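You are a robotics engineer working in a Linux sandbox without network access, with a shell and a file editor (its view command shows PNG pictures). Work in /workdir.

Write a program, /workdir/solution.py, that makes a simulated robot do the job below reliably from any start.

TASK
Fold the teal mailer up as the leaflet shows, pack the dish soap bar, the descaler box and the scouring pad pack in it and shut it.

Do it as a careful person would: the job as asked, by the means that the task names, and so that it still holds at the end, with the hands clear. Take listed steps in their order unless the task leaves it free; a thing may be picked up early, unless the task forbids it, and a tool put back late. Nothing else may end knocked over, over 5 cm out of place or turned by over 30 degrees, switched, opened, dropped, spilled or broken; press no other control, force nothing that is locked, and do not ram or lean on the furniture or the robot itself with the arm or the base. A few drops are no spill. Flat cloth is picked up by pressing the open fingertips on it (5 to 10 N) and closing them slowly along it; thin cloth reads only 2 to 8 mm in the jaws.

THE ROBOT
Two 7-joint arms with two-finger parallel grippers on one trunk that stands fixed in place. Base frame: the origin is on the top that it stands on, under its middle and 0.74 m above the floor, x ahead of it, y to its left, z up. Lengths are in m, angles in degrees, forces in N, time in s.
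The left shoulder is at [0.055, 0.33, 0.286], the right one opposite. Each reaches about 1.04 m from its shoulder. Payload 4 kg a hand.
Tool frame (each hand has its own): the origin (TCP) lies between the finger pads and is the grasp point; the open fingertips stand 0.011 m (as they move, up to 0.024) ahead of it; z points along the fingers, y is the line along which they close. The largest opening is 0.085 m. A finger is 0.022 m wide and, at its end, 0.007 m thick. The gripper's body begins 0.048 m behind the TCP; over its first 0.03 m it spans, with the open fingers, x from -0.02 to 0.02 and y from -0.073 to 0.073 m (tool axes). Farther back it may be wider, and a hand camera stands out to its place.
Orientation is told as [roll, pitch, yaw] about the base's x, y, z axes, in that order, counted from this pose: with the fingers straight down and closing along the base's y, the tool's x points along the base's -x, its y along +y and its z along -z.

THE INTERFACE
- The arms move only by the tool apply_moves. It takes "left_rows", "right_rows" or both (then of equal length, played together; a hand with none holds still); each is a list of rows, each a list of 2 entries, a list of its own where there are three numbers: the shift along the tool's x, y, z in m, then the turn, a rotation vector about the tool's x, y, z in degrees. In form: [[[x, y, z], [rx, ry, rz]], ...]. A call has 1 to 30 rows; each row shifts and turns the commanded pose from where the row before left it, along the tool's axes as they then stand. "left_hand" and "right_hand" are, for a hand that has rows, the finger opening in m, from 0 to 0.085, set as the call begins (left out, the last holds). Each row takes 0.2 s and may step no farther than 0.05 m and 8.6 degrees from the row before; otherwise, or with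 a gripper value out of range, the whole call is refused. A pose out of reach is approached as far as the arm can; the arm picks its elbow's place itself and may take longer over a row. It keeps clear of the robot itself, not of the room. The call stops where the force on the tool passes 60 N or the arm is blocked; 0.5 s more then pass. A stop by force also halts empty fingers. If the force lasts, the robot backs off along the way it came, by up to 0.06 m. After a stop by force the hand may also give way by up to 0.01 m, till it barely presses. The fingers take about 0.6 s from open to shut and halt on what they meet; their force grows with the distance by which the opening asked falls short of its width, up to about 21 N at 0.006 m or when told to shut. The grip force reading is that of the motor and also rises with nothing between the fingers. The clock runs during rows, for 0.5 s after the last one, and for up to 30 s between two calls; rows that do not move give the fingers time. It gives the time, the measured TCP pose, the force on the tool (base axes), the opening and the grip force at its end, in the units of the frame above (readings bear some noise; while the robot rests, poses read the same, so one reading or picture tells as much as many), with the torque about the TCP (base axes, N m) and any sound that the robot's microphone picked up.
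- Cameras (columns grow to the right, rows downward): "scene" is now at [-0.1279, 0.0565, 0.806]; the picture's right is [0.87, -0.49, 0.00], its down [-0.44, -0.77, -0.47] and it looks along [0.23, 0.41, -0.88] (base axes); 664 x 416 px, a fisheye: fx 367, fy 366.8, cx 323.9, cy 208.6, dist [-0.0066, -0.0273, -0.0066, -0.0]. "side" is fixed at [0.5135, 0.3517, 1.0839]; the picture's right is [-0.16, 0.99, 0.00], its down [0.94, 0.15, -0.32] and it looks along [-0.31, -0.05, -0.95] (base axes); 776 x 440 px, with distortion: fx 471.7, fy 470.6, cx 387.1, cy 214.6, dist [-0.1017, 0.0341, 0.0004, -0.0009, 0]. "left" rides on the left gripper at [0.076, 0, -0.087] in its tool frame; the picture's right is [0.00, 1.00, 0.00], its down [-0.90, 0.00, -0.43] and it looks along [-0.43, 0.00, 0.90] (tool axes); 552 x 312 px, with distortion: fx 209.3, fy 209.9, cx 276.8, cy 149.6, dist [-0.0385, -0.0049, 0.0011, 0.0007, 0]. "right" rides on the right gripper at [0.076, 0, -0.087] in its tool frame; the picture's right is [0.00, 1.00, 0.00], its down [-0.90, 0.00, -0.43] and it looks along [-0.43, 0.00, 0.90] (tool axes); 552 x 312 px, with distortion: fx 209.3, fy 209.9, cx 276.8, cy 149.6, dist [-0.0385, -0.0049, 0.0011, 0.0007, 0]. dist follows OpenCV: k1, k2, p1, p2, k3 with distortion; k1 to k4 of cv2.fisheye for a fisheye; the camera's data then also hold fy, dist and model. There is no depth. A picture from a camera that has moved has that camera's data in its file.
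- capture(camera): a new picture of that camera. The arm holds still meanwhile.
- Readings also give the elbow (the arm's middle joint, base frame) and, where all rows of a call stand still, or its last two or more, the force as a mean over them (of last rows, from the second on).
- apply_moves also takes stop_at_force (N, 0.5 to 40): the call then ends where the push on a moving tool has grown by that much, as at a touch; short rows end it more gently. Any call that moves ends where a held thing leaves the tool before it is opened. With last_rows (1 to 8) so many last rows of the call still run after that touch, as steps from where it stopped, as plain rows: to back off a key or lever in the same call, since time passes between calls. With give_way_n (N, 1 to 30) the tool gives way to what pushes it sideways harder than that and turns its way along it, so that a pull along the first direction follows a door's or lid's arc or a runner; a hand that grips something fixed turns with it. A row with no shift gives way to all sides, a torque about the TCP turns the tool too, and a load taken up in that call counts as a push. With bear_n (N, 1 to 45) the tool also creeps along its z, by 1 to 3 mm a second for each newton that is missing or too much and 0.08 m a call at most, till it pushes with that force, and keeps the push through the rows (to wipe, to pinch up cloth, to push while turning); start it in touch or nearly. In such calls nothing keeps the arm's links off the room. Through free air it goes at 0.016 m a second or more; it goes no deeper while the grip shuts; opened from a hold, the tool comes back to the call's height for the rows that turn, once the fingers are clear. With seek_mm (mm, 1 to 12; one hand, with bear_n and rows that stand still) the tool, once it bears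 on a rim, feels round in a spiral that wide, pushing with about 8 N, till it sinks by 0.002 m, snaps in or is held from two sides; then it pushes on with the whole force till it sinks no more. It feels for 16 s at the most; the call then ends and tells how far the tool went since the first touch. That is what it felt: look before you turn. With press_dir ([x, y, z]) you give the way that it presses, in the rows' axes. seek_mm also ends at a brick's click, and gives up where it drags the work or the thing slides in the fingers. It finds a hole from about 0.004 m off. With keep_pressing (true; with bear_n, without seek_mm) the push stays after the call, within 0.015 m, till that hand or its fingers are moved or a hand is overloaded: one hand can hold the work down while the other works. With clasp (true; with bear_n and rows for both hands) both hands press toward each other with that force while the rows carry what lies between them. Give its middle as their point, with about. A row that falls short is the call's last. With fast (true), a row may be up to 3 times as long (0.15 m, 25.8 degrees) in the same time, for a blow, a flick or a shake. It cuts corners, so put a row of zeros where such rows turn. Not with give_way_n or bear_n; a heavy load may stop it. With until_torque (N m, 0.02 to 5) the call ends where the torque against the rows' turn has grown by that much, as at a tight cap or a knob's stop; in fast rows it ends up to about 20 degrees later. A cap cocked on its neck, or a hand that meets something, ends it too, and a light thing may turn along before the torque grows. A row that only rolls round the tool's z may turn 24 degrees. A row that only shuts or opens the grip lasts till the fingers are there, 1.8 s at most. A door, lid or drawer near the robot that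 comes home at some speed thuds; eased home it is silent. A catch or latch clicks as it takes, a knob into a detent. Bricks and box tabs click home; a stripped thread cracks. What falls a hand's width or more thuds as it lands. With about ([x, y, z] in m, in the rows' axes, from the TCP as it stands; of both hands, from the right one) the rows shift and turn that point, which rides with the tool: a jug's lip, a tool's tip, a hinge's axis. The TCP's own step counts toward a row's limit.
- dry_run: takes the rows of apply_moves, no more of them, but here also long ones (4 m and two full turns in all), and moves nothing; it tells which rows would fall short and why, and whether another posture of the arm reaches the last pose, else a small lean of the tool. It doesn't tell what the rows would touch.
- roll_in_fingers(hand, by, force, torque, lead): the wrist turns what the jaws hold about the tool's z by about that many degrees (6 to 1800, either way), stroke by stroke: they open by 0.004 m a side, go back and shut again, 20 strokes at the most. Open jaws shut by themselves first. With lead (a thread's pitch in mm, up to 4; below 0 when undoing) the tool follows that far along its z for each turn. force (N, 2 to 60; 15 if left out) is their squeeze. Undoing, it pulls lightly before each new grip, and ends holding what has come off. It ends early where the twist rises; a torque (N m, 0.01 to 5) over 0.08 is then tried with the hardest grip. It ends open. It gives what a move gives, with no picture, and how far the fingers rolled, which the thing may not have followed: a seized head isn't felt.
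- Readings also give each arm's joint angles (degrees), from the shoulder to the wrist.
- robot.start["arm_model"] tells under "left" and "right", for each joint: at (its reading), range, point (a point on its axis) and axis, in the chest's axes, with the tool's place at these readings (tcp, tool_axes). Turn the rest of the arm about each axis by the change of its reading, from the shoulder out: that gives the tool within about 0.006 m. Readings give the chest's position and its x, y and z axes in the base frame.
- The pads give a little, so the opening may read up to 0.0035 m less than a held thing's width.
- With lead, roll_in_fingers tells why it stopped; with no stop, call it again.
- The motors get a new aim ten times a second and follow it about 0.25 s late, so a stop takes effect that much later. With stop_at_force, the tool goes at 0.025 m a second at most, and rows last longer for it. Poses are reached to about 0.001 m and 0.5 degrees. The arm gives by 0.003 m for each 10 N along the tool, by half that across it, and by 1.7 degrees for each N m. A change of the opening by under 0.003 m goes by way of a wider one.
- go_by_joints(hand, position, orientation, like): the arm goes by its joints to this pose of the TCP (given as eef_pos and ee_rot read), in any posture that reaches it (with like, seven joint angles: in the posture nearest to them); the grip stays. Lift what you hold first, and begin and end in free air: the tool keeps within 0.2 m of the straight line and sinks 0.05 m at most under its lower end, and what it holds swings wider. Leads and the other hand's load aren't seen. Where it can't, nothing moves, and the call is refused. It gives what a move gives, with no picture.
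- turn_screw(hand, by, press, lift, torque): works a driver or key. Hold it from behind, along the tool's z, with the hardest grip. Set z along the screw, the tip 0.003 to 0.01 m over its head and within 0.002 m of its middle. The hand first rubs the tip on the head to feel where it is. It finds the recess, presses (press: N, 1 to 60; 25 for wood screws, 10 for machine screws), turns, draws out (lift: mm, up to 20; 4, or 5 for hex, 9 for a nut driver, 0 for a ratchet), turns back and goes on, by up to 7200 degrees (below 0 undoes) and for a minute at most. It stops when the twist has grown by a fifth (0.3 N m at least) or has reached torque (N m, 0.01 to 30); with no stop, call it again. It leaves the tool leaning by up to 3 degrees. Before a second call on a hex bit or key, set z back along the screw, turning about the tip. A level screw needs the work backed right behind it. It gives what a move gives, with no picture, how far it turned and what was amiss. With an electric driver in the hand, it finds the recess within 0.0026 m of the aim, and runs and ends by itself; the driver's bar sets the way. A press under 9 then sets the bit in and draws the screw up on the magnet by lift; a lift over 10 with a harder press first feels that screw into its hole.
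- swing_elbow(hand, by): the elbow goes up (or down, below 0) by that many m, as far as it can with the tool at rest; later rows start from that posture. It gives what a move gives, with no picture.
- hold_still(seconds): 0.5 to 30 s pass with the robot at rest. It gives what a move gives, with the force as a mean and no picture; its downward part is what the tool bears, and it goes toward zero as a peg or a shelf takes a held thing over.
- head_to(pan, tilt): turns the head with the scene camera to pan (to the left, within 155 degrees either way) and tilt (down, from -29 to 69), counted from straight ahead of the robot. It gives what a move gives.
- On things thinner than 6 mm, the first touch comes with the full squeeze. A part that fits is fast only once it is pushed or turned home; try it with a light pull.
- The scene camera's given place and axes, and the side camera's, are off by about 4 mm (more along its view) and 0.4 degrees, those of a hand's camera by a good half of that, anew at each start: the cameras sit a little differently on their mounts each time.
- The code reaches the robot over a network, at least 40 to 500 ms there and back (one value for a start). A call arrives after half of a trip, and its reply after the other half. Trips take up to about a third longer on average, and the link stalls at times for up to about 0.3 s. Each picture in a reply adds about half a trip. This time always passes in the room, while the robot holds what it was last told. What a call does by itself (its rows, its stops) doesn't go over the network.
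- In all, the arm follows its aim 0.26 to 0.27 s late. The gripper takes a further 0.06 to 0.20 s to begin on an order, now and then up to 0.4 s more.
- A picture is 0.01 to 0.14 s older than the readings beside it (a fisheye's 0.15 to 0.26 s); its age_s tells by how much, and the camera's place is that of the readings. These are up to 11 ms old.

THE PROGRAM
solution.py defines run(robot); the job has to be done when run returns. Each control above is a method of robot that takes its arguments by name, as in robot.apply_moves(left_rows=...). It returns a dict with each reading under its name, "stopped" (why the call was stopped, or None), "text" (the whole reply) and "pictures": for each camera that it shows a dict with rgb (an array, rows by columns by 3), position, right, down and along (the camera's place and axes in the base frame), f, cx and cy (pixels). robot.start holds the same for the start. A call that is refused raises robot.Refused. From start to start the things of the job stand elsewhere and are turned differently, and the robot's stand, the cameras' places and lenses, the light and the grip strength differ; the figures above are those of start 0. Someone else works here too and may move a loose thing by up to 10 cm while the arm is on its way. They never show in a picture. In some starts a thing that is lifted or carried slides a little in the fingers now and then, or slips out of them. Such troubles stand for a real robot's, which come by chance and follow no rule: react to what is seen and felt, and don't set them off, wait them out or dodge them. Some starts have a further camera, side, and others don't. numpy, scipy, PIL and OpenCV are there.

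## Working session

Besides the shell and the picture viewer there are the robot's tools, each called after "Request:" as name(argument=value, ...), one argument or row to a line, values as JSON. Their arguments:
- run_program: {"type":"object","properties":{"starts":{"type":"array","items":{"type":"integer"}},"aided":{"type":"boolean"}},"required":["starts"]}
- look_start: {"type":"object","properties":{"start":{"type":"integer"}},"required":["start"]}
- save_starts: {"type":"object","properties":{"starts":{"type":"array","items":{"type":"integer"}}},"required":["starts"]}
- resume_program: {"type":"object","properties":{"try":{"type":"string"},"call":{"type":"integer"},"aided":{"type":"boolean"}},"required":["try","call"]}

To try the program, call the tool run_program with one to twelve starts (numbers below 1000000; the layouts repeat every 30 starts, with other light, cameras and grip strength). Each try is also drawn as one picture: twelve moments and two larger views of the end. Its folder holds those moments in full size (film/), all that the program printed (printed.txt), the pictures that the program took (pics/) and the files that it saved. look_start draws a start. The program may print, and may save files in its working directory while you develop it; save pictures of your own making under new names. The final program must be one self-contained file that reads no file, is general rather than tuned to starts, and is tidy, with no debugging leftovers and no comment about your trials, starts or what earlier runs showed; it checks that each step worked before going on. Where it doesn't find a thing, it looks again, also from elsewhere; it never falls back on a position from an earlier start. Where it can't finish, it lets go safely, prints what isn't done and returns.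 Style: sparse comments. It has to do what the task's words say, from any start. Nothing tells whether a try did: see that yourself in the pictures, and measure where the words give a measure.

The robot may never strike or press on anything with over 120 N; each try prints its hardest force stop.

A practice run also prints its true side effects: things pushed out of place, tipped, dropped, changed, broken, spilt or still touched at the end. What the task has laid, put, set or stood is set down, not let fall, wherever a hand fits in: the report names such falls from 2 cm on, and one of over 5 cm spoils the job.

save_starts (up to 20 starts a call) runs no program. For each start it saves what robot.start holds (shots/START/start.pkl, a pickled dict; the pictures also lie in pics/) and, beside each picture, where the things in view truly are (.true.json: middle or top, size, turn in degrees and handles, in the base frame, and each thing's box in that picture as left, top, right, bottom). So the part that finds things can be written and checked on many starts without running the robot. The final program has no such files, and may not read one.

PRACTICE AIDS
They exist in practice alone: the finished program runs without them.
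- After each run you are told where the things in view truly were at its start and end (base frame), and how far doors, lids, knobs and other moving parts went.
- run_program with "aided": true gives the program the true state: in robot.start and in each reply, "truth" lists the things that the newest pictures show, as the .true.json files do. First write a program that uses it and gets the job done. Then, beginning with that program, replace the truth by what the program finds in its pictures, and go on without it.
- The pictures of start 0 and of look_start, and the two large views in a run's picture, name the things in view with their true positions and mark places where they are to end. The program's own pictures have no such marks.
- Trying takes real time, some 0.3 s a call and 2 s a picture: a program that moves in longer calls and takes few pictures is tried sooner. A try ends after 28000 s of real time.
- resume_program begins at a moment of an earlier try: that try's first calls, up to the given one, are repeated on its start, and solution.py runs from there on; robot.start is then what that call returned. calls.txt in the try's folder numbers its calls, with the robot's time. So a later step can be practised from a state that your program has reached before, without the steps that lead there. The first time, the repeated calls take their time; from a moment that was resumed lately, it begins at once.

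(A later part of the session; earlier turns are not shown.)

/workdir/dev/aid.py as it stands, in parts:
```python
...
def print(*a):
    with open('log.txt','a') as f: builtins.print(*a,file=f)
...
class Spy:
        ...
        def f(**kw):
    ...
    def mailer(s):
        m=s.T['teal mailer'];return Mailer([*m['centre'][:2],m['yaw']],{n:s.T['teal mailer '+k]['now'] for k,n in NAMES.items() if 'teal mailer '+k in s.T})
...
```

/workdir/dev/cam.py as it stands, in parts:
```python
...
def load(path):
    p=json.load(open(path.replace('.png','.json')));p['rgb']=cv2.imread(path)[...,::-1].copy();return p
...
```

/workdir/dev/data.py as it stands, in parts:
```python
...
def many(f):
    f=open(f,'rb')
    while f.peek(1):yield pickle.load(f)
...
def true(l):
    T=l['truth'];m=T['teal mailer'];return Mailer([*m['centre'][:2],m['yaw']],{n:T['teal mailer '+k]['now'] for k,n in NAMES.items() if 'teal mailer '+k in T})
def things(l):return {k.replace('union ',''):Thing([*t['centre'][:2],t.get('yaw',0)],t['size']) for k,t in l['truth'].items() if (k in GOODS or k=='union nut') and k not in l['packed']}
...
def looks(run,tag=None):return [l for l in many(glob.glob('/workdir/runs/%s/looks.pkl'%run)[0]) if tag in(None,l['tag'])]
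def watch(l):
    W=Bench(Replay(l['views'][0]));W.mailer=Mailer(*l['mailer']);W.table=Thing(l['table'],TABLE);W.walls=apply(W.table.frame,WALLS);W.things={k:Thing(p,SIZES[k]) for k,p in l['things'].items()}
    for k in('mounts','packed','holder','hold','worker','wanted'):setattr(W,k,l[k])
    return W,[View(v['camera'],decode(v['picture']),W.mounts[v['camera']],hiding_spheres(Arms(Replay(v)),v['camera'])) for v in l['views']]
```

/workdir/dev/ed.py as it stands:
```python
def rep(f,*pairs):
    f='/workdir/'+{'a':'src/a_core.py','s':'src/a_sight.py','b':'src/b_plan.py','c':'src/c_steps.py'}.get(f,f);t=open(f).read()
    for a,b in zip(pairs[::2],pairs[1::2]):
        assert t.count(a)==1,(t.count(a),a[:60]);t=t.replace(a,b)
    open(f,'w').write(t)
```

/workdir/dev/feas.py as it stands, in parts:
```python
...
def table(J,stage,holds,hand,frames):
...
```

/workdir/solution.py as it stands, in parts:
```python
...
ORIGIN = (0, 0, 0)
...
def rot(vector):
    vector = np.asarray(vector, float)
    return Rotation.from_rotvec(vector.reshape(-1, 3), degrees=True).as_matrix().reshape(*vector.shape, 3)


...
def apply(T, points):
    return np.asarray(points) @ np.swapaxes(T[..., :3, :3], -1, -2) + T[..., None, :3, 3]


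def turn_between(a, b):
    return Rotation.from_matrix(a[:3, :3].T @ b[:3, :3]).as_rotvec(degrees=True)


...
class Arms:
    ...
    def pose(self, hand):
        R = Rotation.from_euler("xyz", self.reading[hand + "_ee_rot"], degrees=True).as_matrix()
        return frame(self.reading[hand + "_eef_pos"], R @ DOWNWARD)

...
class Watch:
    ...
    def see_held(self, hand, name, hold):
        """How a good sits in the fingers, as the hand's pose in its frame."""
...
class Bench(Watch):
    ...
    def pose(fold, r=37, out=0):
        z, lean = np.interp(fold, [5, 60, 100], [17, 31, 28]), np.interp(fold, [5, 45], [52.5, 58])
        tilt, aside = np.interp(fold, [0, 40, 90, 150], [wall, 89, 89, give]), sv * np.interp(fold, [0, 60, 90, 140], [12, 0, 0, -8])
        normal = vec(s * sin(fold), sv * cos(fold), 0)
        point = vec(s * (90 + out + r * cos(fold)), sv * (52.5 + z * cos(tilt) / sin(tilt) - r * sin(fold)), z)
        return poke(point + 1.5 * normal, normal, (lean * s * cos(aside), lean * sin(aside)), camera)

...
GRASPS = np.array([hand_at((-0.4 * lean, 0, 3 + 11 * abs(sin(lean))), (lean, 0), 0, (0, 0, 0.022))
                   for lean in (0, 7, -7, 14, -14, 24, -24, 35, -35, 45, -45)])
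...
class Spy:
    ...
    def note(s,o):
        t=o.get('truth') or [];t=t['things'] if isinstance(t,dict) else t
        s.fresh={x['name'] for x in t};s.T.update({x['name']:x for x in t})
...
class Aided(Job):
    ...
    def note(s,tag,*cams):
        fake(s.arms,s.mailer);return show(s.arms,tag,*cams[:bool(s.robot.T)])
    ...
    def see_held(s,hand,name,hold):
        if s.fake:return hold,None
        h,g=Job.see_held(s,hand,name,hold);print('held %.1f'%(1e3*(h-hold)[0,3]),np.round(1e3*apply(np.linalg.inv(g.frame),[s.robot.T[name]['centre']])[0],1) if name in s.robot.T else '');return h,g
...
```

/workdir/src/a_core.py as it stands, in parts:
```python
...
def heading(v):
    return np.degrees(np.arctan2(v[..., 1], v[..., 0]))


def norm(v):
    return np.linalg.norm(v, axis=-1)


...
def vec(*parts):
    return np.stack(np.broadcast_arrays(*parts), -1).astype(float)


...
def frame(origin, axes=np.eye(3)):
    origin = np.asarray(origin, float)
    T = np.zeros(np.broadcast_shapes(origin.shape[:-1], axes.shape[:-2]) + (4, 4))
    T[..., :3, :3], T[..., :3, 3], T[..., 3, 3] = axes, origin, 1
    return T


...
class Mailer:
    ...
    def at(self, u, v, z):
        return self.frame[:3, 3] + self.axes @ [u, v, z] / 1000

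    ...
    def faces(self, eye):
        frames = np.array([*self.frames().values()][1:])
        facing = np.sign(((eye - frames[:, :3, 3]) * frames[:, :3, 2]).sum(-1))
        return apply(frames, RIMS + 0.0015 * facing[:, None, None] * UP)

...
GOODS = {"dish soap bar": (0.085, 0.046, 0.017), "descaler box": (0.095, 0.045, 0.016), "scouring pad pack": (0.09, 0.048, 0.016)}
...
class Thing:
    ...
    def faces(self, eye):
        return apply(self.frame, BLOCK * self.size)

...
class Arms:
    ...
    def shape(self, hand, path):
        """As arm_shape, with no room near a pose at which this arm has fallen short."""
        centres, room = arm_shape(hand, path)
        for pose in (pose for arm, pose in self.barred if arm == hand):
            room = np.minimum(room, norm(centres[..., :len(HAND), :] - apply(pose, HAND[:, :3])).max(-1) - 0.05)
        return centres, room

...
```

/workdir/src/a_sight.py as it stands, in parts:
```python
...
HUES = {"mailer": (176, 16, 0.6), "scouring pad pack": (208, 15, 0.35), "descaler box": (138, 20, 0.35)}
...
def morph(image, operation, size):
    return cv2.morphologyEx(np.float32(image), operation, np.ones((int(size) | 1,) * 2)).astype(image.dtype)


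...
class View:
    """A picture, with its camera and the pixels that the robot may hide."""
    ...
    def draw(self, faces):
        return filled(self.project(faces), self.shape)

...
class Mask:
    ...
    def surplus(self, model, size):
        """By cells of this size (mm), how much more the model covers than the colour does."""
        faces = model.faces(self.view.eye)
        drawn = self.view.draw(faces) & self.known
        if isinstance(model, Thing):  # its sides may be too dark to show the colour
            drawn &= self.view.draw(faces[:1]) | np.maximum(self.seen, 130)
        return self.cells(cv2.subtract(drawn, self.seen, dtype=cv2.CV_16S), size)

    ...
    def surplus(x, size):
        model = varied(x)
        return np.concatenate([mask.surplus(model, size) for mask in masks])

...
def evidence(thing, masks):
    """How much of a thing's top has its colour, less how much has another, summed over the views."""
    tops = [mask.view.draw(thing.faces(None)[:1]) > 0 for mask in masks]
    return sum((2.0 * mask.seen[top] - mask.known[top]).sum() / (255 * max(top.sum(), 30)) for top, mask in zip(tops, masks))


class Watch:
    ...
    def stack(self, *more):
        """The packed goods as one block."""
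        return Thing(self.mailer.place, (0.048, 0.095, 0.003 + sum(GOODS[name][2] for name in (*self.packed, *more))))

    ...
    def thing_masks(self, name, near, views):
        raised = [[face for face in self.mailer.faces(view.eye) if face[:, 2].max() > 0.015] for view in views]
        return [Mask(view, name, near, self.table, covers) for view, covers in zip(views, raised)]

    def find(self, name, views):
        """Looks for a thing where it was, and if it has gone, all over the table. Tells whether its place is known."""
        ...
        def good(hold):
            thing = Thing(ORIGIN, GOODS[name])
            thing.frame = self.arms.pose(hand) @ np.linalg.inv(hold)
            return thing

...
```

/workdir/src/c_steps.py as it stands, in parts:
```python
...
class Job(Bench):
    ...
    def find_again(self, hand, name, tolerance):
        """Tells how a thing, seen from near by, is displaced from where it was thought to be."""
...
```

View /workdir/a.png

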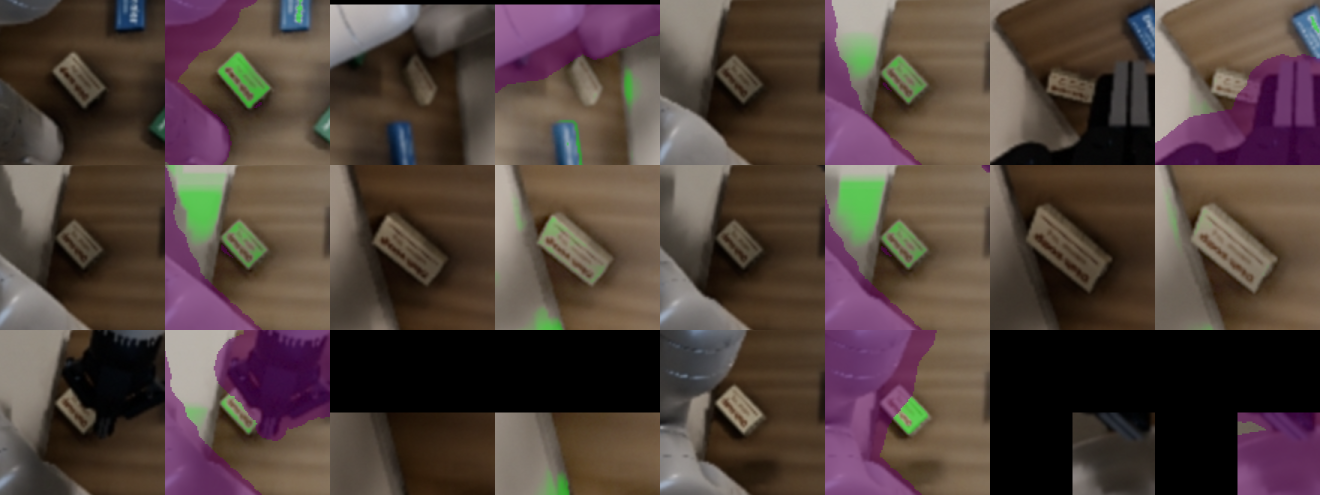

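```bash
cd /workdir && export OMP_NUM_THREADS=1 OPENBLAS_NUM_THREADS=1 && cat > dev/so0.py <<'E'
# soap benchmark set
import sys;sys.path.insert(0,'/workdir/dev')
from data import *
name='dish soap bar';f=open('/workdir/soap.pkl','wb');n=0
for d in sorted(glob.glob('/workdir/runs/07[1349]_start*')):
    L=[l for l in many(d+'/looks.pkl') if l['tag']in('see','thing') and name in l['truth'] and l['truth'][name]['centre'][2]<.011 and name not in l['packed'] and l['n']>50 and (l['tag']=='see' or l['name']==name)]
    P=[l for l in L if l['wanted']==name];Q=[l for l in L if l['wanted']!=name]
    for l in Q[::9]+P[:6]:pickle.dump((d[14:],l),f);n+=1
print(n)
E
python dev/so0.py; cat > dev/so1.py <<'E'
import sys;sys.path.insert(0,'/workdir/dev')
from data import *
import data
name='dish soap bar';old=View.likeness
def variant(k):
  def likeness(self,name,table,scale):
    red,green,blue=self.light
    warmth, top = red - blue, self.draw(table.faces(self.eye)) > 0
    usual = np.median(np.r_[warmth[top & ~self.hidden & (warmth > 0.15)], 0.5])
    wood = warmth > usual - 0.22
    white = morph(np.minimum(red, blue), cv2.MORPH_CLOSE, 7 / scale)
    ground, reach = np.float32(wood & top & ~self.hidden | (red - green < -0.7)), (int(110 / scale) + 1,) * 2
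    mean=lambda x,g:cv2.blur(x * g, reach) / (cv2.blur(g, reach) + 1e-4)
    base=morph(white, cv2.MORPH_OPEN, 85 / scale)
    if k>=2:ground*=white-base<.35
    around = mean(np.maximum(white, blue - 0.6),ground)
    bright = np.interp(white - np.maximum(around, base), [0.15, 0.65], [0, 1])
    local=np.maximum(usual,mean(warmth,ground*wood))
    if k==3:local=np.maximum(usual,morph(warmth,cv2.MORPH_CLOSE,85/scale)-.05)
    return bright * morph(np.interp(local - warmth, [0.03, 0.15], [0, 1]) * (red - green > -0.2), cv2.MORPH_CLOSE, 9 / scale)
  return likeness if k else old
if __name__=='__main__':
  R=[]
  for i,(d,l) in enumerate(many('/workdir/soap.pkl')):
    if i%2!=int(sys.argv[1]):continue
    W,V=watch(l);t=things(l)[name]
    for v in V[:3]:
        top=v.draw(t.faces(None)[:1])>0
        if top.sum()<60 or v.hidden[top].mean()>.1:continue
        r=[]
        for k in range(4):
            View.likeness=variant(k);m,=W.thing_masks(name,t.frame[:3,3],[v])
            T=(v.draw(W.table.faces(None))>0)&~cv2.dilate(v.draw(t.faces(None)),np.ones((7,7))).astype(bool)&~v.hidden
            r+=[evidence(t,[m]),m.seen[T].sum()/255/top.sum()]
        if m.known[top].mean()>200:R.append((d,l['n'],v.camera,norm(v.eye-t.frame[:3,3]),r))
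  pickle.dump(R,open('/workdir/so%s.pkl'%sys.argv[1],'wb'))
E
cat > dev/so2.py <<'E'
import pickle,numpy as np
np.set_printoptions(suppress=True,legacy='1.25',linewidth=170)
R=sum((pickle.load(open('/workdir/so%d.pkl'%i,'rb')) for i in(0,1)),[])
for tag,f in(('scene',lambda r:r[2]=='scene'),('near',lambda r:r[2]!='scene' and r[3]<.42),('far',lambda r:r[2]!='scene' and r[3]>=.42)):
    A=np.array([r[4] for r in R if f(r)]);print(tag,len(A))
    for k in range(A.shape[1]//2):print('  ',k,np.percentile(A[:,2*k],[0,1,3,10,25,50]).round(2),'fp',np.percentile(A[:,2*k+1],[50,90,99]).round(2))
print(sorted((round(r[4][4],2),r[0][-6:],r[1],r[2][0]) for r in R if r[3]<.42 or r[2]=='scene')[:14])
E
(python dev/so1.py 0 & python dev/so1.py 1; wait); python dev/so2.py
```

```text
316
scene 209
   0 [-0.48 -0.46 -0.16  0.47  0.65  0.89] fp [1.09 1.84 2.73]
   1 [0.27 0.43 0.63 0.66 0.82 0.91] fp [1.21 2.03 3.19]
   2 [0.46 0.58 0.69 0.81 0.87 0.94] fp [1.75 3.36 5.71]
   3 [0.46 0.59 0.69 0.81 0.87 0.94] fp [1.83 3.55 5.5 ]
near 57
   0 [-0.97 -0.02  0.78  0.87  0.91  0.95] fp [0.48 1.67 3.9 ]
   1 [0.56 0.66 0.78 0.88 0.92 0.95] fp [0.49 1.92 4.25]
   2 [0.8  0.86 0.91 0.92 0.93 0.96] fp [0.71 2.91 6.24]
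   3 [0.8  0.85 0.9  0.92 0.94 0.96] fp [0.87 3.33 6.33]
far 35
   0 [-1.   -0.94 -0.82 -0.44  0.55  0.76] fp [1.05 2.75 6.2 ]
   1 [-1.   -0.89 -0.67  0.25  0.61  0.87] fp [1.19 2.81 6.65]
   2 [-1.   -0.89 -0.66  0.46  0.91  0.96] fp [1.69 4.62 9.04]
   3 [-1.   -0.89 -0.67  0.34  0.9   0.95] fp [1.63 4.61 8.48]
[(0.46, 'art104', 57, 's'), (0.55, 'art123', 68, 's'), (0.57, 'art106', 58, 's'), (0.64, 'art136', 57, 's'), (0.66, 'art105', 52, 's'), (0.68, 'art125', 57, 's'), (0.69, 'tart92', 58, 's'), (0.7, 'art145', 670, 's'), (0.7, 'tart92', 58, 's'), (0.7, 'tart98', 57, 's'), (0.71, 'art117', 58, 's'), (0.73, 'art146', 63, 's'), (0.74, 'art129', 58, 's'), (0.8, 'art114', 517, 's')]
```

```bash
cd /workdir && export OMP_NUM_THREADS=1 OPENBLAS_NUM_THREADS=1 && sed -i 's/\[0.15, 0.65\], \[0, 1\])/[0.15, 0.65] if k<3 else [.25,.75], [0, 1])/; /if k==3:local/d' dev/so1.py && cat > dev/so3.py <<'E'
from so1 import *
R=[]
for i,(d,l) in enumerate(many('/workdir/soap.pkl')):
    if i%2!=int(sys.argv[1]):continue
    W,V=watch(l);t=things(l)[name];r=[]
    if l['tag']=='see':W.mailer=true(l)
    for k in range(4):
        View.likeness=variant(k);W.things.pop(name,None)
        r.append(1e3*norm((W.things[name].place-t.place)[:2]) if W.find(name,V) else -1)
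    R.append((d,l['n'],l['tag'],r))
pickle.dump(R,open('/workdir/so%s.pkl'%sys.argv[1],'wb'))
E
cat > dev/so4.py <<'E'
import pickle,numpy as np
np.set_printoptions(suppress=True,legacy='1.25',linewidth=170)
R=sum((pickle.load(open('/workdir/so%d.pkl'%i,'rb')) for i in(0,1)),[]);A=np.array([r[3] for r in R]);T=np.array([r[2]=='thing' for r in R])
for k,a in enumerate(A.T):print(k,'miss',(a<0).sum(),'false',(a>25).sum(),'err',np.percentile(a[(a>=0)&(a<25)],[50,90,99]).round(1),'thing',np.sort(a[T])[[0,len(a[T])//2,-3,-2,-1]].round(1))
print([(r[0][2:4]+r[0][9:],r[1],np.round(r[3]).astype(int).tolist()) for r in R if max(r[3])>25])
E
(cd dev; python so3.py 0 & python so3.py 1; wait); python dev/so4.py
```

```text
0 miss 74 false 0 err [ 4.1  8.8 13.8] thing [-1.   2.2 10.1 10.7 15. ]
1 miss 63 false 0 err [ 3.9  8.6 14.6] thing [-1.   2.2 10.1 10.5 14.7]
2 miss 53 false 11 err [ 4.3  8.6 14.8] thing [ -1.    2.5  15.5 536.8 642.2]
3 miss 64 false 6 err [ 4.3  8.8 14.3] thing [ -1.    1.7  11.8  15.9 638.9]
[('3_106', 536, [-1, -1, 186, 181]), ('3_113', 547, [-1, -1, 646, -1]), ('4_121', 660, [-1, -1, 537, -1]), ('4_124', 256, [-1, -1, 538, -1]), ('9_121', 430, [-1, -1, 541, 543]), ('9_145', 54, [-1, -1, 739, 741]), ('3_113', 153, [-1, -1, 643, 637]), ('3_113', 407, [6, 7, 645, 7]), ('3_113', 650, [4, 8, 642, 639]), ('4_124', 134, [-1, -1, 538, -1]), ('9_149', 57, [-1, -1, 676, 681])]
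```

```bash
cd /workdir && export OMP_NUM_THREADS=1 OPENBLAS_NUM_THREADS=1 && cat dev/ed.py && cat > dev/t1.py <<'E'
from ed import rep
rep('s','''        ground, reach = np.float32(wood & top & ~self.hidden | (red - green < -0.7)), (int(110 / scale) + 1,) * 2
        around = cv2.blur(np.maximum(white, blue - 0.6) * ground, reach) / (cv2.blur(ground, reach) + 1e-4)
        bright = np.interp(white - np.maximum(around, morph(white, cv2.MORPH_OPEN, 85 / scale)), [0.15, 0.65], [0, 1])
        return bright * morph(np.interp(usual - warmth, [0.03, 0.15], [0, 1]) * (red - green > -0.2), cv2.MORPH_CLOSE, 9 / scale)
''','''        ground = wood & top & ~self.hidden
        around = local_mean(np.maximum(white, blue - 0.6), ground | (red - green < -0.7), 110 / scale)
        bright = np.interp(white - np.maximum(around, morph(white, cv2.MORPH_OPEN, 85 / scale)), [0.15, 0.65], [0, 1])
        cool = np.interp(np.maximum(usual, local_mean(warmth, ground, 110 / scale)) - warmth, [0.03, 0.15], [0, 1])
        return bright * morph(cool * (red - green > -0.2), cv2.MORPH_CLOSE, 9 / scale)
''','''def hiding_spheres(''','''def local_mean(image, where, size):
    total, count = (cv2.blur(np.float32(part), (int(size) + 1,) * 2) for part in (image * where, where))
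    return total / (count + 1e-4)


def hiding_spheres(''','''        hold = min(frame(vec(np.arange(-0.02, 0.02, 0.0005), 0, 0)) @ hold, key=lambda slid: norm(mask.surplus(good(slid), 1)))
        return hold, good(hold)''','''        seen = min(frame(vec(np.arange(-0.02, 0.02, 0.0005), 0, 0)) @ hold, key=lambda slid: norm(mask.surplus(good(slid), 1)))
        if abs((seen - hold)[0, 3]) < 0.007:  # more is likelier glare than a slide
            hold = seen
        return hold, good(hold)''')
rep('c','''            self.find_again(hand, name, 0.006)
''','''            path = self.find_again(hand, name, 0.012) @ path
''','''        for attempt in range(8):''','''        for attempt in range(11):''','''            if attempt == 4:''','''            if attempt in (4, 8):''')
E
(cd dev; python t1.py); cat > dev/so5.py <<'E'
from data import *
R=[]
for i,(d,l) in enumerate(many('/workdir/gd.pkl')):
    if i%2!=int(sys.argv[1]):continue
    W,V=watch(l)
    for name,t in things(l).items():
      if name not in HUES or l['truth'][name]['centre'][2]>.011:continue
      for v in V[:3]:
        top=v.draw(t.faces(None)[:1])>0
        if top.sum()<60 or v.hidden[top].mean()>.1:continue
        m,=W.thing_masks(name,t.frame[:3,3],[v]);r,g,b=(x[top] for x in v.light);k=np.hypot(r-g,b-g);s=k>np.median(k)
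        if m.known[top].mean()>200:R.append((name,d,l['n'],v.camera,norm(v.eye-t.frame[:3,3]),evidence(t,[m]),np.median(heading(vec(r-g,b-g))[s]%360),np.median(k[s])))
pickle.dump(R,open('/workdir/so%s.pkl'%sys.argv[1],'wb'))
E
cat > dev/so6.py <<'E'
from data import *
f=open('/workdir/gd.pkl','wb')
for d in sorted(glob.glob('/workdir/runs/07[1349]_start*')):
    L=[l for l in many(d+'/looks.pkl') if l['n']>50]
    for l in [l for l in L if l['tag']=='see'][::7]+[l for l in L if l['tag']=='thing' and l['name'] in HUES]:pickle.dump((d[14:],l),f)
E
cat > dev/so7.py <<'E'
import pickle,numpy as np
np.set_printoptions(suppress=True,legacy='1.25',linewidth=170)
R=sum((pickle.load(open('/workdir/so%d.pkl'%i,'rb')) for i in(0,1)),[])
for n in('descaler box','scouring pad pack'):
  for tag,f in(('scene',lambda r:r[3]=='scene'),('near',lambda r:r[3]!='scene' and r[4]<.42),('far',lambda r:r[3]!='scene' and r[4]>=.42)):
    Q=[r for r in R if f(r) and r[0]==n];A=np.array([r[5:] for r in Q]);print(n[:3],tag,len(A),np.percentile(A[:,0],[0,1,3,10,50]).round(2),np.percentile(A[:,1],[0,3,50,97,100]).round(),np.percentile(A[:,2],[0,3,50]).round(2))
    print('     ',[(r[1][-3:],r[2],round(r[5],2),round(r[6]),round(float(r[7]),2)) for r in sorted(Q,key=lambda r:r[5])[:6] if r[5]<.5])
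E
cd dev; python so6.py; (python so5.py 0 & python so5.py 1; wait); python so7.py
```

```text
def rep(f,*pairs):
    f='/workdir/'+{'a':'src/a_core.py','s':'src/a_sight.py','b':'src/b_plan.py','c':'src/c_steps.py'}.get(f,f);t=open(f).read()
    for a,b in zip(pairs[::2],pairs[1::2]):
        assert t.count(a)==1,(t.count(a),a[:60]);t=t.replace(a,b)
    open(f,'w').write(t)
des scene 210 [0.41 0.49 0.68 0.87 0.95] [135. 137. 145. 151. 151.] [0.61 0.7  0.86]
      [('136', 128, 0.41, 148, 0.66), ('t98', 707, 0.47, 140, 0.61), ('t98', 609, 0.49, 136, 0.63)]
des near 55 [0.88 0.9  0.92 0.94 0.99] [141. 142. 146. 153. 153.] [0.66 0.78 0.93]
      []
des far 53 [0.19 0.4  0.59 0.63 0.9 ] [134. 137. 145. 151. 153.] [0.44 0.5  0.76]
      [('145', 213, 0.19, 138, 0.44)]
sco scene 309 [0.45 0.56 0.72 0.82 0.95] [197. 197. 203. 217. 219.] [0.59 0.64 0.76]
      [('104', 57, 0.45, 219, 0.88)]
sco near 77 [-0.87 -0.85 -0.82  0.88  0.98] [187. 189. 201. 212. 214.] [0.55 0.6  0.73]
      [('149', 997, -0.87, 187, 0.55), ('128', 793, -0.84, 189, 0.65), ('128', 888, -0.82, 189, 0.65), ('128', 831, -0.82, 190, 0.67)]
sco far 61 [-0.99 -0.97 -0.38  0.73  0.92] [175. 186. 201. 209. 213.] [0.57 0.59 0.74]
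      [('123', 356, -0.99, 175, 1.11), ('149', 202, -0.95, 186, 0.57), ('121', 754, -0.24, 193, 0.62), ('100', 543, 0.49, 183, 1.17)]
```

```bash
cd /workdir/dev && export OMP_NUM_THREADS=1 OPENBLAS_NUM_THREADS=1 && cat > t2.py <<'E'
from data import *
R={}
for d,l in many('/workdir/gd.pkl'):
    W,V=watch(l);t=things(l).get('scouring pad pack')
    for v in V[:3]:
        r,g,b=v.light;free=~v.hidden&(g>3.2)
        m=(cv2.erode(v.draw(true(l).faces(v.eye)),np.ones((9,9)))>0)&free&(r-g<-.3)
        if m.sum()>500:R.setdefault((d[-3:],v.camera[0]),[[],[]])[0].append(vec(r-g,b-g)[m][::20])
        if t:
            m=(v.draw(t.faces(None)[:1])>0)&free&(r-g<-.4)&~(v.draw(true(l).faces(v.eye))>0)
            if m.sum()>100:R.setdefault((d[-3:],v.camera[0]),[[],[]])[1].append(vec(r-g,b-g)[m][::3])
O=[]
for k,(a,b) in R.items():
    if a and b:
        a=np.vstack(a);h=heading(a)%360;hp=[np.median(heading(x)%360) for x in b]
        O.append((min(hp),k,np.percentile(h,[50,95,99]).round(),np.percentile(norm(a),[1,5,50]).round(2),round(max(hp))))
O.sort()
for o in O[:12]+O[-6:]:print(round(o[0]),*o[1:])
print(np.sort([o[2][0] for o in O])[[0,1,2,-3,-2,-1]],np.sort([o[0]-o[2][0] for o in O]).round()[[0,1,2,3,4,-3,-2,-1]],np.sort([o[4]-o[2][0] for o in O]).round()[-3:])
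E
python t2.py
```

```text
186 ('149', 'l') [176. 179. 180.] [0.52 0.99 1.31] 203
189 ('128', 'l') [171. 178. 194.] [0.44 0.74 1.3 ] 195
192 ('121', 'l') [177. 180. 181.] [0.76 1.   1.22] 204
193 ('145', 'l') [174. 180. 184.] [0.55 0.99 1.33] 198
195 ('118', 'l') [173. 178. 179.] [0.65 1.11 1.41] 195
195 ('128', 's') [171. 174. 179.] [0.49 0.9  1.14] 198
195 ('131', 'r') [172. 177. 184.] [0.66 0.94 1.21] 202
195 ('133', 'l') [174. 178. 201.] [0.55 0.91 1.22] 199
195 ('124', 'r') [172. 195. 196.] [0.42 0.9  1.32] 198
195 ('123', 'r') [171. 174. 176.] [0.8  0.91 1.06] 195
195 ('133', 's') [172. 173. 182.] [0.46 0.77 1.16] 197
196 ('113', 'l') [182. 187. 202.] [0.46 0.81 1.2 ] 203
211 ('140', 'l') [179. 182. 184.] [0.58 0.83 1.05] 214
212 ('139', 'r') [181. 187. 210.] [0.67 0.81 1.01] 213
213 ('140', 'r') [176. 181. 183.] [0.79 0.91 1.16] 213
214 ('104', 's') [179. 182. 190.] [0.43 0.78 1.  ] 220
215 ('136', 's') [178. 182. 184.] [0.56 0.86 1.07] 216
217 ('139', 's') [182. 190. 211.] [0.43 0.59 0.97] 220
[170. 171. 171. 182. 182. 182.] [10. 14. 15. 18. 19. 37. 37. 37.] [38. 38. 41.]
```

```bash
cd /workdir/dev && export OMP_NUM_THREADS=1 OPENBLAS_NUM_THREADS=1 && cat > so8.py <<'E'
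from data import *
R=[]
for i,(d,l) in enumerate(many('/workdir/gd.pkl')):
    if i%2!=int(sys.argv[1]):continue
    W,V=watch(l);name='scouring pad pack';t=things(l).get(name)
    if not t or l['truth'][name]['centre'][2]>.011:continue
    if l['tag']=='see':W.mailer=true(l)
    r=[]
    for keep in(1,0):
        if not keep:W.things.pop(name,None)
        r.append(1e3*norm((W.things[name].place-t.place)[:2]) if W.find(name,V) else -1)
    W.packed=list(GOODS)[:2]
    R.append((d,l['n'],l['tag'],r,evidence(W.stack(name),W.thing_masks(name,W.mailer.at(0,0,0),V)) if l['wanted'] else -1))
pickle.dump(R,open('/workdir/so%s.pkl'%sys.argv[1],'wb'))
E
echo "print('stack',np.sort([r[4] for r in R if len(r)>4])[-4:].round(2))" >> so4.py
(python so8.py 0 & python so8.py 1; wait); python so4.py; cat > t1.py <<'E'
from ed import rep
rep('s','''HUES = {"mailer": (176, 16, 0.6), "scouring pad pack": (208, 15, 0.35), "descaler box": (138, 20, 0.35)}''',
'''# hue, its spread where pale and where vivid, least vividness
HUES = {"mailer": (176, (16, 16), 0.6), "scouring pad pack": (208, (25, 15), 0.35), "descaler box": (141, (20, 20), 0.35)}''',
'''            middle, spread, least = HUES[name]''','''            middle, spreads, least = HUES[name]''',
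'''morph((off < spread) & (vivid > least),''','''morph((off < np.interp(vivid, [0.6, 0.85], spreads)) & (vivid > least),''',
'''(off < 2.5 * spread)''','''(off < 2.5 * spreads[1])''')
E
python t1.py; (python so8.py 0 & python so8.py 1; wait); python so4.py; (python so5.py 0 & python so5.py 1; wait); python so7.py
```

```text
0 miss 0 false 0 err [ 2.4  5.9 10.6] thing [0.3 1.6 5.2 5.8 6.3]
1 miss 39 false 1 err [ 2.5  5.8 13.1] thing [-1.   1.7  5.   5.2  5.7]
[('4_141', 524, [3, 343])]
stack [0.   0.   0.   0.06]
0 miss 0 false 0 err [ 2.4  5.9 10.6] thing [0.3 1.6 5.1 5.2 6.3]
1 miss 34 false 1 err [ 2.5  5.8 13. ] thing [-1.   1.7  5.   5.2  5.7]
[('4_141', 524, [3, 343])]
stack [0.   0.   0.   0.06]
des scene 210 [0.41 0.45 0.68 0.87 0.95] [135. 137. 145. 151. 151.] [0.61 0.7  0.86]
      [('136', 128, 0.41, 148, 0.66), ('t98', 609, 0.42, 136, 0.63), ('t98', 707, 0.44, 140, 0.61)]
des near 55 [0.88 0.9  0.92 0.94 0.99] [141. 142. 146. 153. 153.] [0.66 0.78 0.93]
      []
des far 53 [0.19 0.37 0.56 0.63 0.9 ] [134. 137. 145. 151. 153.] [0.44 0.5  0.76]
      [('145', 213, 0.19, 138, 0.44)]
sco scene 309 [0.52 0.65 0.78 0.84 0.95] [197. 197. 203. 217. 219.] [0.59 0.64 0.76]
      []
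sco near 77 [0.87 0.87 0.88 0.93 0.98] [187. 189. 201. 212. 214.] [0.55 0.6  0.73]
      []
sco far 61 [-0.99 -0.11  0.57  0.8   0.93] [175. 186. 201. 209. 213.] [0.57 0.59 0.74]
      [('123', 356, -0.99, 175, 1.11), ('100', 543, 0.49, 183, 1.17)]
```

```bash
cd /workdir/dev && export OMP_NUM_THREADS=1 OPENBLAS_NUM_THREADS=1 && cat > t2.py <<'E'
from data import *
E=[]
for d,h,l in pickle.load(open('/workdir/held.pkl','rb')):
    name=l['wanted'];W,(v,)=watch(l);t=l['truth'][name];P=W.arms.pose(h)
    base=W.mailer.frame@frame(ORIGIN,rot([0,0,-90]))
    hold=min(GRASPS,key=lambda g:norm(turn_between(base@g,P)));W.view=lambda c:v
    _,g=W.see_held(h,name,hold);E.append(apply(np.linalg.inv(g.frame),[t['centre']])[0,0]*1e3)
print(np.sort(E).round(1)[[0,1,2,10,56,-10,-3,-2,-1]])
E
python t2.py; cat > fin <<'E'
#!/bin/bash
cd /workdir; cat src/*.py | grep -v '^ *self\.note(' > solution.py; python -m py_compile solution.py; grep -c note solution.py; wc -l solution.py
E
chmod +x fin; ./fin; cd ..; python -m pyflakes solution.py 2>&1 | head
```

```text
[-5.5 -4.2 -3.8 -1.5  0.4  2.   3.   3.2  5.8]
0
1797 solution.py
python3.13: No module named pyflakes
```

Request:
run_program(
  starts=[150,151,152,153,154,155,156,157,160,162,164,165],
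)

```text
start 150: the program ran to its end; ended at 1547 s after 807 calls; force stops 0; side effects: none; picture: runs/080_start150/film.png
truly, at the start (base frame, m): teal mailer middle [0.239, 0.064, 0.002], turned 125.0 degrees; dish soap bar middle [0.245, 0.519, 0.009], turned 129.0 degrees; teal mailer inside top [0.236, 0.062, 0.003], turned 125.0 degrees; descaler box middle [0.227, 0.669, 0.008], turned -24.0 degrees; scouring pad pack middle [0.09, 0.58, 0.008], turned -140.0 degrees; teal mailer left front ear middle [0.375, 0.02, 0.002], turned to -0.0 degrees (shut 90.0, open 0.0); teal mailer left outer wall middle [0.313, -0.043, 0.002], turned to -0.0 degrees (shut 90.0, open 0.0); teal mailer front wall middle [0.312, 0.114, 0.002], turned to -0.0 degrees (shut 90.0, open 0.0); teal mailer left wall top middle [0.335, -0.076, 0.002], turned to 0.0 degrees (shut 90.0, open 0.0); teal mailer left inner wall middle [0.358, -0.108, 0.002], turned to 0.0 degrees (shut 90.0, open 0.0); teal mailer left back ear middle [0.231, -0.079, 0.002], turned to 0.0 degrees (shut 90.0, open 0.0); teal mailer back wall middle [0.166, 0.013, 0.002], turned to -0.0 degrees (shut 90.0, open 0.0); teal mailer right front ear middle [0.247, 0.207, 0.002], turned to -0.0 degrees (shut 90.0, open 0.0); teal mailer right outer wall middle [0.165, 0.171, 0.002], turned to -0.0 degrees (shut 90.0, open 0.0); teal mailer left lid wing middle [0.156, -0.126, 0.002], turned to 0.0 degrees (shut 90.0, open 0.0); teal mailer right back ear middle [0.103, 0.107, 0.002], turned to 0.0 degrees (shut 90.0, open 0.0)
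truly, at the end (base frame, m): teal mailer middle [0.285, -0.065, 0.002], turned -141.0 degrees; dish soap bar middle [0.289, -0.07, 0.012], turned -53.0 degrees; descaler box middle [0.287, -0.067, 0.028], turned 129.0 degrees; scouring pad pack middle [0.288, -0.068, 0.044], turned -52.0 degrees; teal mailer right wall top middle [0.215, -0.121, 0.075], turned to 85.8 degrees (shut 90.0, open 0.0); teal mailer lid middle [0.285, -0.065, 0.073], turned to 90.7 degrees (shut 90.0, open 0.0); teal mailer back wall middle [0.317, -0.105, 0.038], turned to 91.0 degrees (shut 90.0, open 0.0); teal mailer right lid wing middle [0.224, -0.116, 0.046], turned to 94.2 degrees (shut 90.0, open 0.0); teal mailer right back ear middle [0.233, -0.144, 0.036], turned to 89.5 degrees (shut 90.0, open 0.0); teal mailer right inner wall middle [0.218, -0.119, 0.039], turned to 93.7 degrees (shut 90.0, open 0.0); teal mailer right outer wall middle [0.212, -0.123, 0.038], turned to 89.6 degrees (shut 90.0, open 0.0); teal mailer left wall top middle [0.355, -0.008, 0.075], turned to 80.3 degrees (shut 90.0, open 0.0); teal mailer right front ear middle [0.196, -0.098, 0.037], turned to 89.5 degrees (shut 90.0, open 0.0); teal mailer left lid wing middle [0.348, -0.016, 0.046], turned to 94.4 degrees (shut 90.0, open 0.0); teal mailer tuck flap middle [0.254, -0.026, 0.038], turned to 89.0 degrees (shut 90.0, open 0.0); teal mailer front wall middle [0.252, -0.024, 0.038], turned to 89.3 degrees (shut 90.0, open 0.0)
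truly, parts that move: teal mailer left front ear turns from 90 (shut) to 0 (open) degrees: -0 at the start, -33 to 155.7 on the way, 89.5 at the end; teal mailer left outer wall turns from 90 (shut) to 0 (open) degrees: -0 at the start, -5.8 to 89.9 on the way, 89.7 at the end; teal mailer front wall turns from 90 (shut) to 0 (open) degrees: -0 at the start, -0 to 148.7 on the way, 89.3 at the end; teal mailer left wall top turns from 90 (shut) to 0 (open) degrees: 0 at the start, 0 to 98.1 on the way, 80.3 at the end; teal mailer left inner wall turns from 90 (shut) to 0 (open) degrees: 0 at the start, 0 to 109.6 on the way, 99.1 at the end; teal mailer left back ear turns from 90 (shut) to 0 (open) degrees: 0 at the start, -21.6 to 161 on the way, 89.4 at the end; teal mailer back wall turns from 90 (shut) to 0 (open) degrees: -0 at the start, -0.2 to 146.2 on the way, 91 at the end; teal mailer right front ear turns from 90 (shut) to 0 (open) degrees: -0 at the start, -33 to 157.2 on the way, 89.5 at the end
packing the dish soap bar: the dish soap bar is not where it was

start 151: the program ran to its end; ended at 1590 s after 847 calls; force stops 0; side effects: none; picture: runs/080_start151/film.png
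truly, at the start (base frame, m): teal mailer middle [0.279, -0.274, 0.002], turned 102.0 degrees; dish soap bar middle [0.232, 0.183, 0.009], turned -85.0 degrees; teal mailer inside top [0.275, -0.274, 0.003], turned 102.0 degrees; descaler box middle [0.013, 0.23, 0.008], turned 3.0 degrees; scouring pad pack middle [0.205, 0.041, 0.008], turned 57.0 degrees; union nut middle [0.36, 0.07, 0.013], turned 92.0 degrees; teal mailer right front ear middle [0.34, -0.144, 0.002], turned to -0.0 degrees (shut 90.0, open 0.0); teal mailer left front ear middle [0.388, -0.366, 0.002], turned to -0.0 degrees (shut 90.0, open 0.0); teal mailer right inner wall middle [0.234, -0.069, 0.002], turned to 0.0 degrees (shut 90.0, open 0.0); teal mailer right wall top middle [0.243, -0.107, 0.002], turned to 0.0 degrees (shut 90.0, open 0.0); teal mailer front wall middle [0.365, -0.255, 0.002], turned to -0.0 degrees (shut 90.0, open 0.0); teal mailer left outer wall middle [0.306, -0.401, 0.002], turned to -0.0 degrees (shut 90.0, open 0.0); teal mailer left wall top middle [0.314, -0.44, 0.002], turned to 0.0 degrees (shut 90.0, open 0.0); teal mailer right outer wall middle [0.251, -0.146, 0.002], turned to -0.0 degrees (shut 90.0, open 0.0); teal mailer left inner wall middle [0.323, -0.478, 0.002], turned to 0.0 degrees (shut 90.0, open 0.0); teal mailer left back ear middle [0.217, -0.403, 0.002], turned to 0.0 degrees (shut 90.0, open 0.0)
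truly, at the end (base frame, m): teal mailer middle [0.335, -0.366, 0.002], turned 177.0 degrees; dish soap bar middle [0.338, -0.371, 0.012], turned -93.0 degrees; teal mailer inside top [0.335, -0.37, 0.003], turned 177.0 degrees; descaler box middle [0.339, -0.369, 0.028], turned 87.0 degrees; scouring pad pack middle [0.335, -0.37, 0.044], turned 87.0 degrees; teal mailer lid middle [0.335, -0.367, 0.072], turned to 91.3 degrees (shut 90.0, open 0.0); teal mailer left wall top middle [0.425, -0.371, 0.075], turned to 80.7 degrees (shut 90.0, open 0.0); teal mailer back wall middle [0.332, -0.418, 0.038], turned to 91.0 degrees (shut 90.0, open 0.0); teal mailer right wall top middle [0.245, -0.362, 0.075], turned to 79.0 degrees (shut 90.0, open 0.0); teal mailer left lid wing middle [0.414, -0.372, 0.046], turned to 95.2 degrees (shut 90.0, open 0.0); teal mailer left back ear middle [0.424, -0.399, 0.036], turned to 89.5 degrees (shut 90.0, open 0.0); teal mailer right lid wing middle [0.255, -0.365, 0.046], turned to 94.2 degrees (shut 90.0, open 0.0); teal mailer right back ear middle [0.244, -0.391, 0.036], turned to 89.5 degrees (shut 90.0, open 0.0); teal mailer left inner wall middle [0.421, -0.37, 0.04], turned to 98.7 degrees (shut 90.0, open 0.0); teal mailer left outer wall middle [0.428, -0.371, 0.038], turned to 89.7 degrees (shut 90.0, open 0.0); teal mailer right inner wall middle [0.249, -0.362, 0.04], turned to 100.3 degrees (shut 90.0, open 0.0)
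truly, parts that move: teal mailer right front ear turns from 90 (shut) to 0 (open) degrees: -0 at the start, -31.1 to 156.1 on the way, 89.5 at the end; teal mailer left front ear turns from 90 (shut) to 0 (open) degrees: -0 at the start, -31.1 to 157.2 on the way, 89.5 at the end; teal mailer right inner wall turns from 90 (shut) to 0 (open) degrees: 0 at the start, 0 to 110.8 on the way, 100.3 at the end; teal mailer right wall top turns from 90 (shut) to 0 (open) degrees: 0 at the start, 0 to 80.8 on the way, 79 at the end; teal mailer front wall turns from 90 (shut) to 0 (open) degrees: -0 at the start, -0 to 148.3 on the way, 89.3 at the end; teal mailer left outer wall turns from 90 (shut) to 0 (open) degrees: -0 at the start, -4.4 to 90.1 on the way, 89.7 at the end; teal mailer left wall top turns from 90 (shut) to 0 (open) degrees: 0 at the start, 0 to 99 on the way, 80.7 at the end; teal mailer right outer wall turns from 90 (shut) to 0 (open) degrees: -0 at the start, -0 to 89.9 on the way, 89.7 at the end

start 152: the program ran to its end; ended at 1371 s after 776 calls; force stops 0; side effects: none; picture: runs/080_start152/film.png
truly, at the start (base frame, m): teal mailer middle [0.234, -0.207, 0.002], turned 118.0 degrees; dish soap bar middle [0.278, 0.349, 0.009], turned 7.0 degrees; teal mailer inside top [0.231, -0.209, 0.003], turned 118.0 degrees; descaler box middle [0.056, 0.159, 0.008], turned -137.0 degrees; scouring pad pack middle [0.305, 0.174, 0.008], turned -138.0 degrees; union nut middle [0.36, 0.07, 0.013], turned 92.0 degrees; teal mailer left front ear middle [0.365, -0.265, 0.002], turned to -0.0 degrees (shut 90.0, open 0.0); teal mailer front wall middle [0.312, -0.165, 0.002], turned to -0.0 degrees (shut 90.0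, open 0.0); teal mailer left outer wall middle [0.296, -0.322, 0.002], turned to -0.0 degrees (shut 90.0, open 0.0); teal mailer left wall top middle [0.315, -0.357, 0.002], turned to 0.0 degrees (shut 90.0, open 0.0); teal mailer left inner wall middle [0.334, -0.391, 0.002], turned to 0.0 degrees (shut 90.0, open 0.0); teal mailer right front ear middle [0.257, -0.066, 0.002], turned to -0.0 degrees (shut 90.0, open 0.0); teal mailer left back ear middle [0.211, -0.349, 0.002], turned to 0.0 degrees (shut 90.0, open 0.0); teal mailer back wall middle [0.156, -0.25, 0.002], turned to -0.0 degrees (shut 90.0, open 0.0); teal mailer right outer wall middle [0.172, -0.093, 0.002], turned to -0.0 degrees (shut 90.0, open 0.0); teal mailer right inner wall middle [0.135, -0.024, 0.002], turned to 0.0 degrees (shut 90.0, open 0.0)
truly, at the end (base frame, m): teal mailer middle [0.32, -0.207, 0.002], turned 5.0 degrees; dish soap bar middle [0.319, -0.2, 0.012], turned 93.0 degrees; teal mailer inside top [0.32, -0.203, 0.003], turned 5.0 degrees; descaler box middle [0.323, -0.204, 0.028], turned -85.0 degrees; scouring pad pack middle [0.32, -0.201, 0.044], turned -85.0 degrees; teal mailer right wall top middle [0.41, -0.2, 0.075], turned to 78.8 degrees (shut 90.0, open 0.0); teal mailer lid middle [0.32, -0.206, 0.072], turned to 92.4 degrees (shut 90.0, open 0.0); teal mailer right lid wing middle [0.4, -0.198, 0.045], turned to 94.4 degrees (shut 90.0, open 0.0); teal mailer back wall middle [0.316, -0.155, 0.038], turned to 90.2 degrees (shut 90.0, open 0.0); teal mailer right back ear middle [0.408, -0.171, 0.036], turned to 89.5 degrees (shut 90.0, open 0.0); teal mailer right inner wall middle [0.406, -0.2, 0.04], turned to 100.5 degrees (shut 90.0, open 0.0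); teal mailer right outer wall middle [0.413, -0.2, 0.038], turned to 89.7 degrees (shut 90.0, open 0.0); teal mailer left wall top middle [0.23, -0.214, 0.075], turned to 80.6 degrees (shut 90.0, open 0.0); teal mailer right front ear middle [0.412, -0.229, 0.036], turned to 89.5 degrees (shut 90.0, open 0.0); teal mailer tuck flap middle [0.324, -0.256, 0.037], turned to 87.2 degrees (shut 90.0, open 0.0); teal mailer left lid wing middle [0.24, -0.21, 0.045], turned to 93.4 degrees (shut 90.0, open 0.0)
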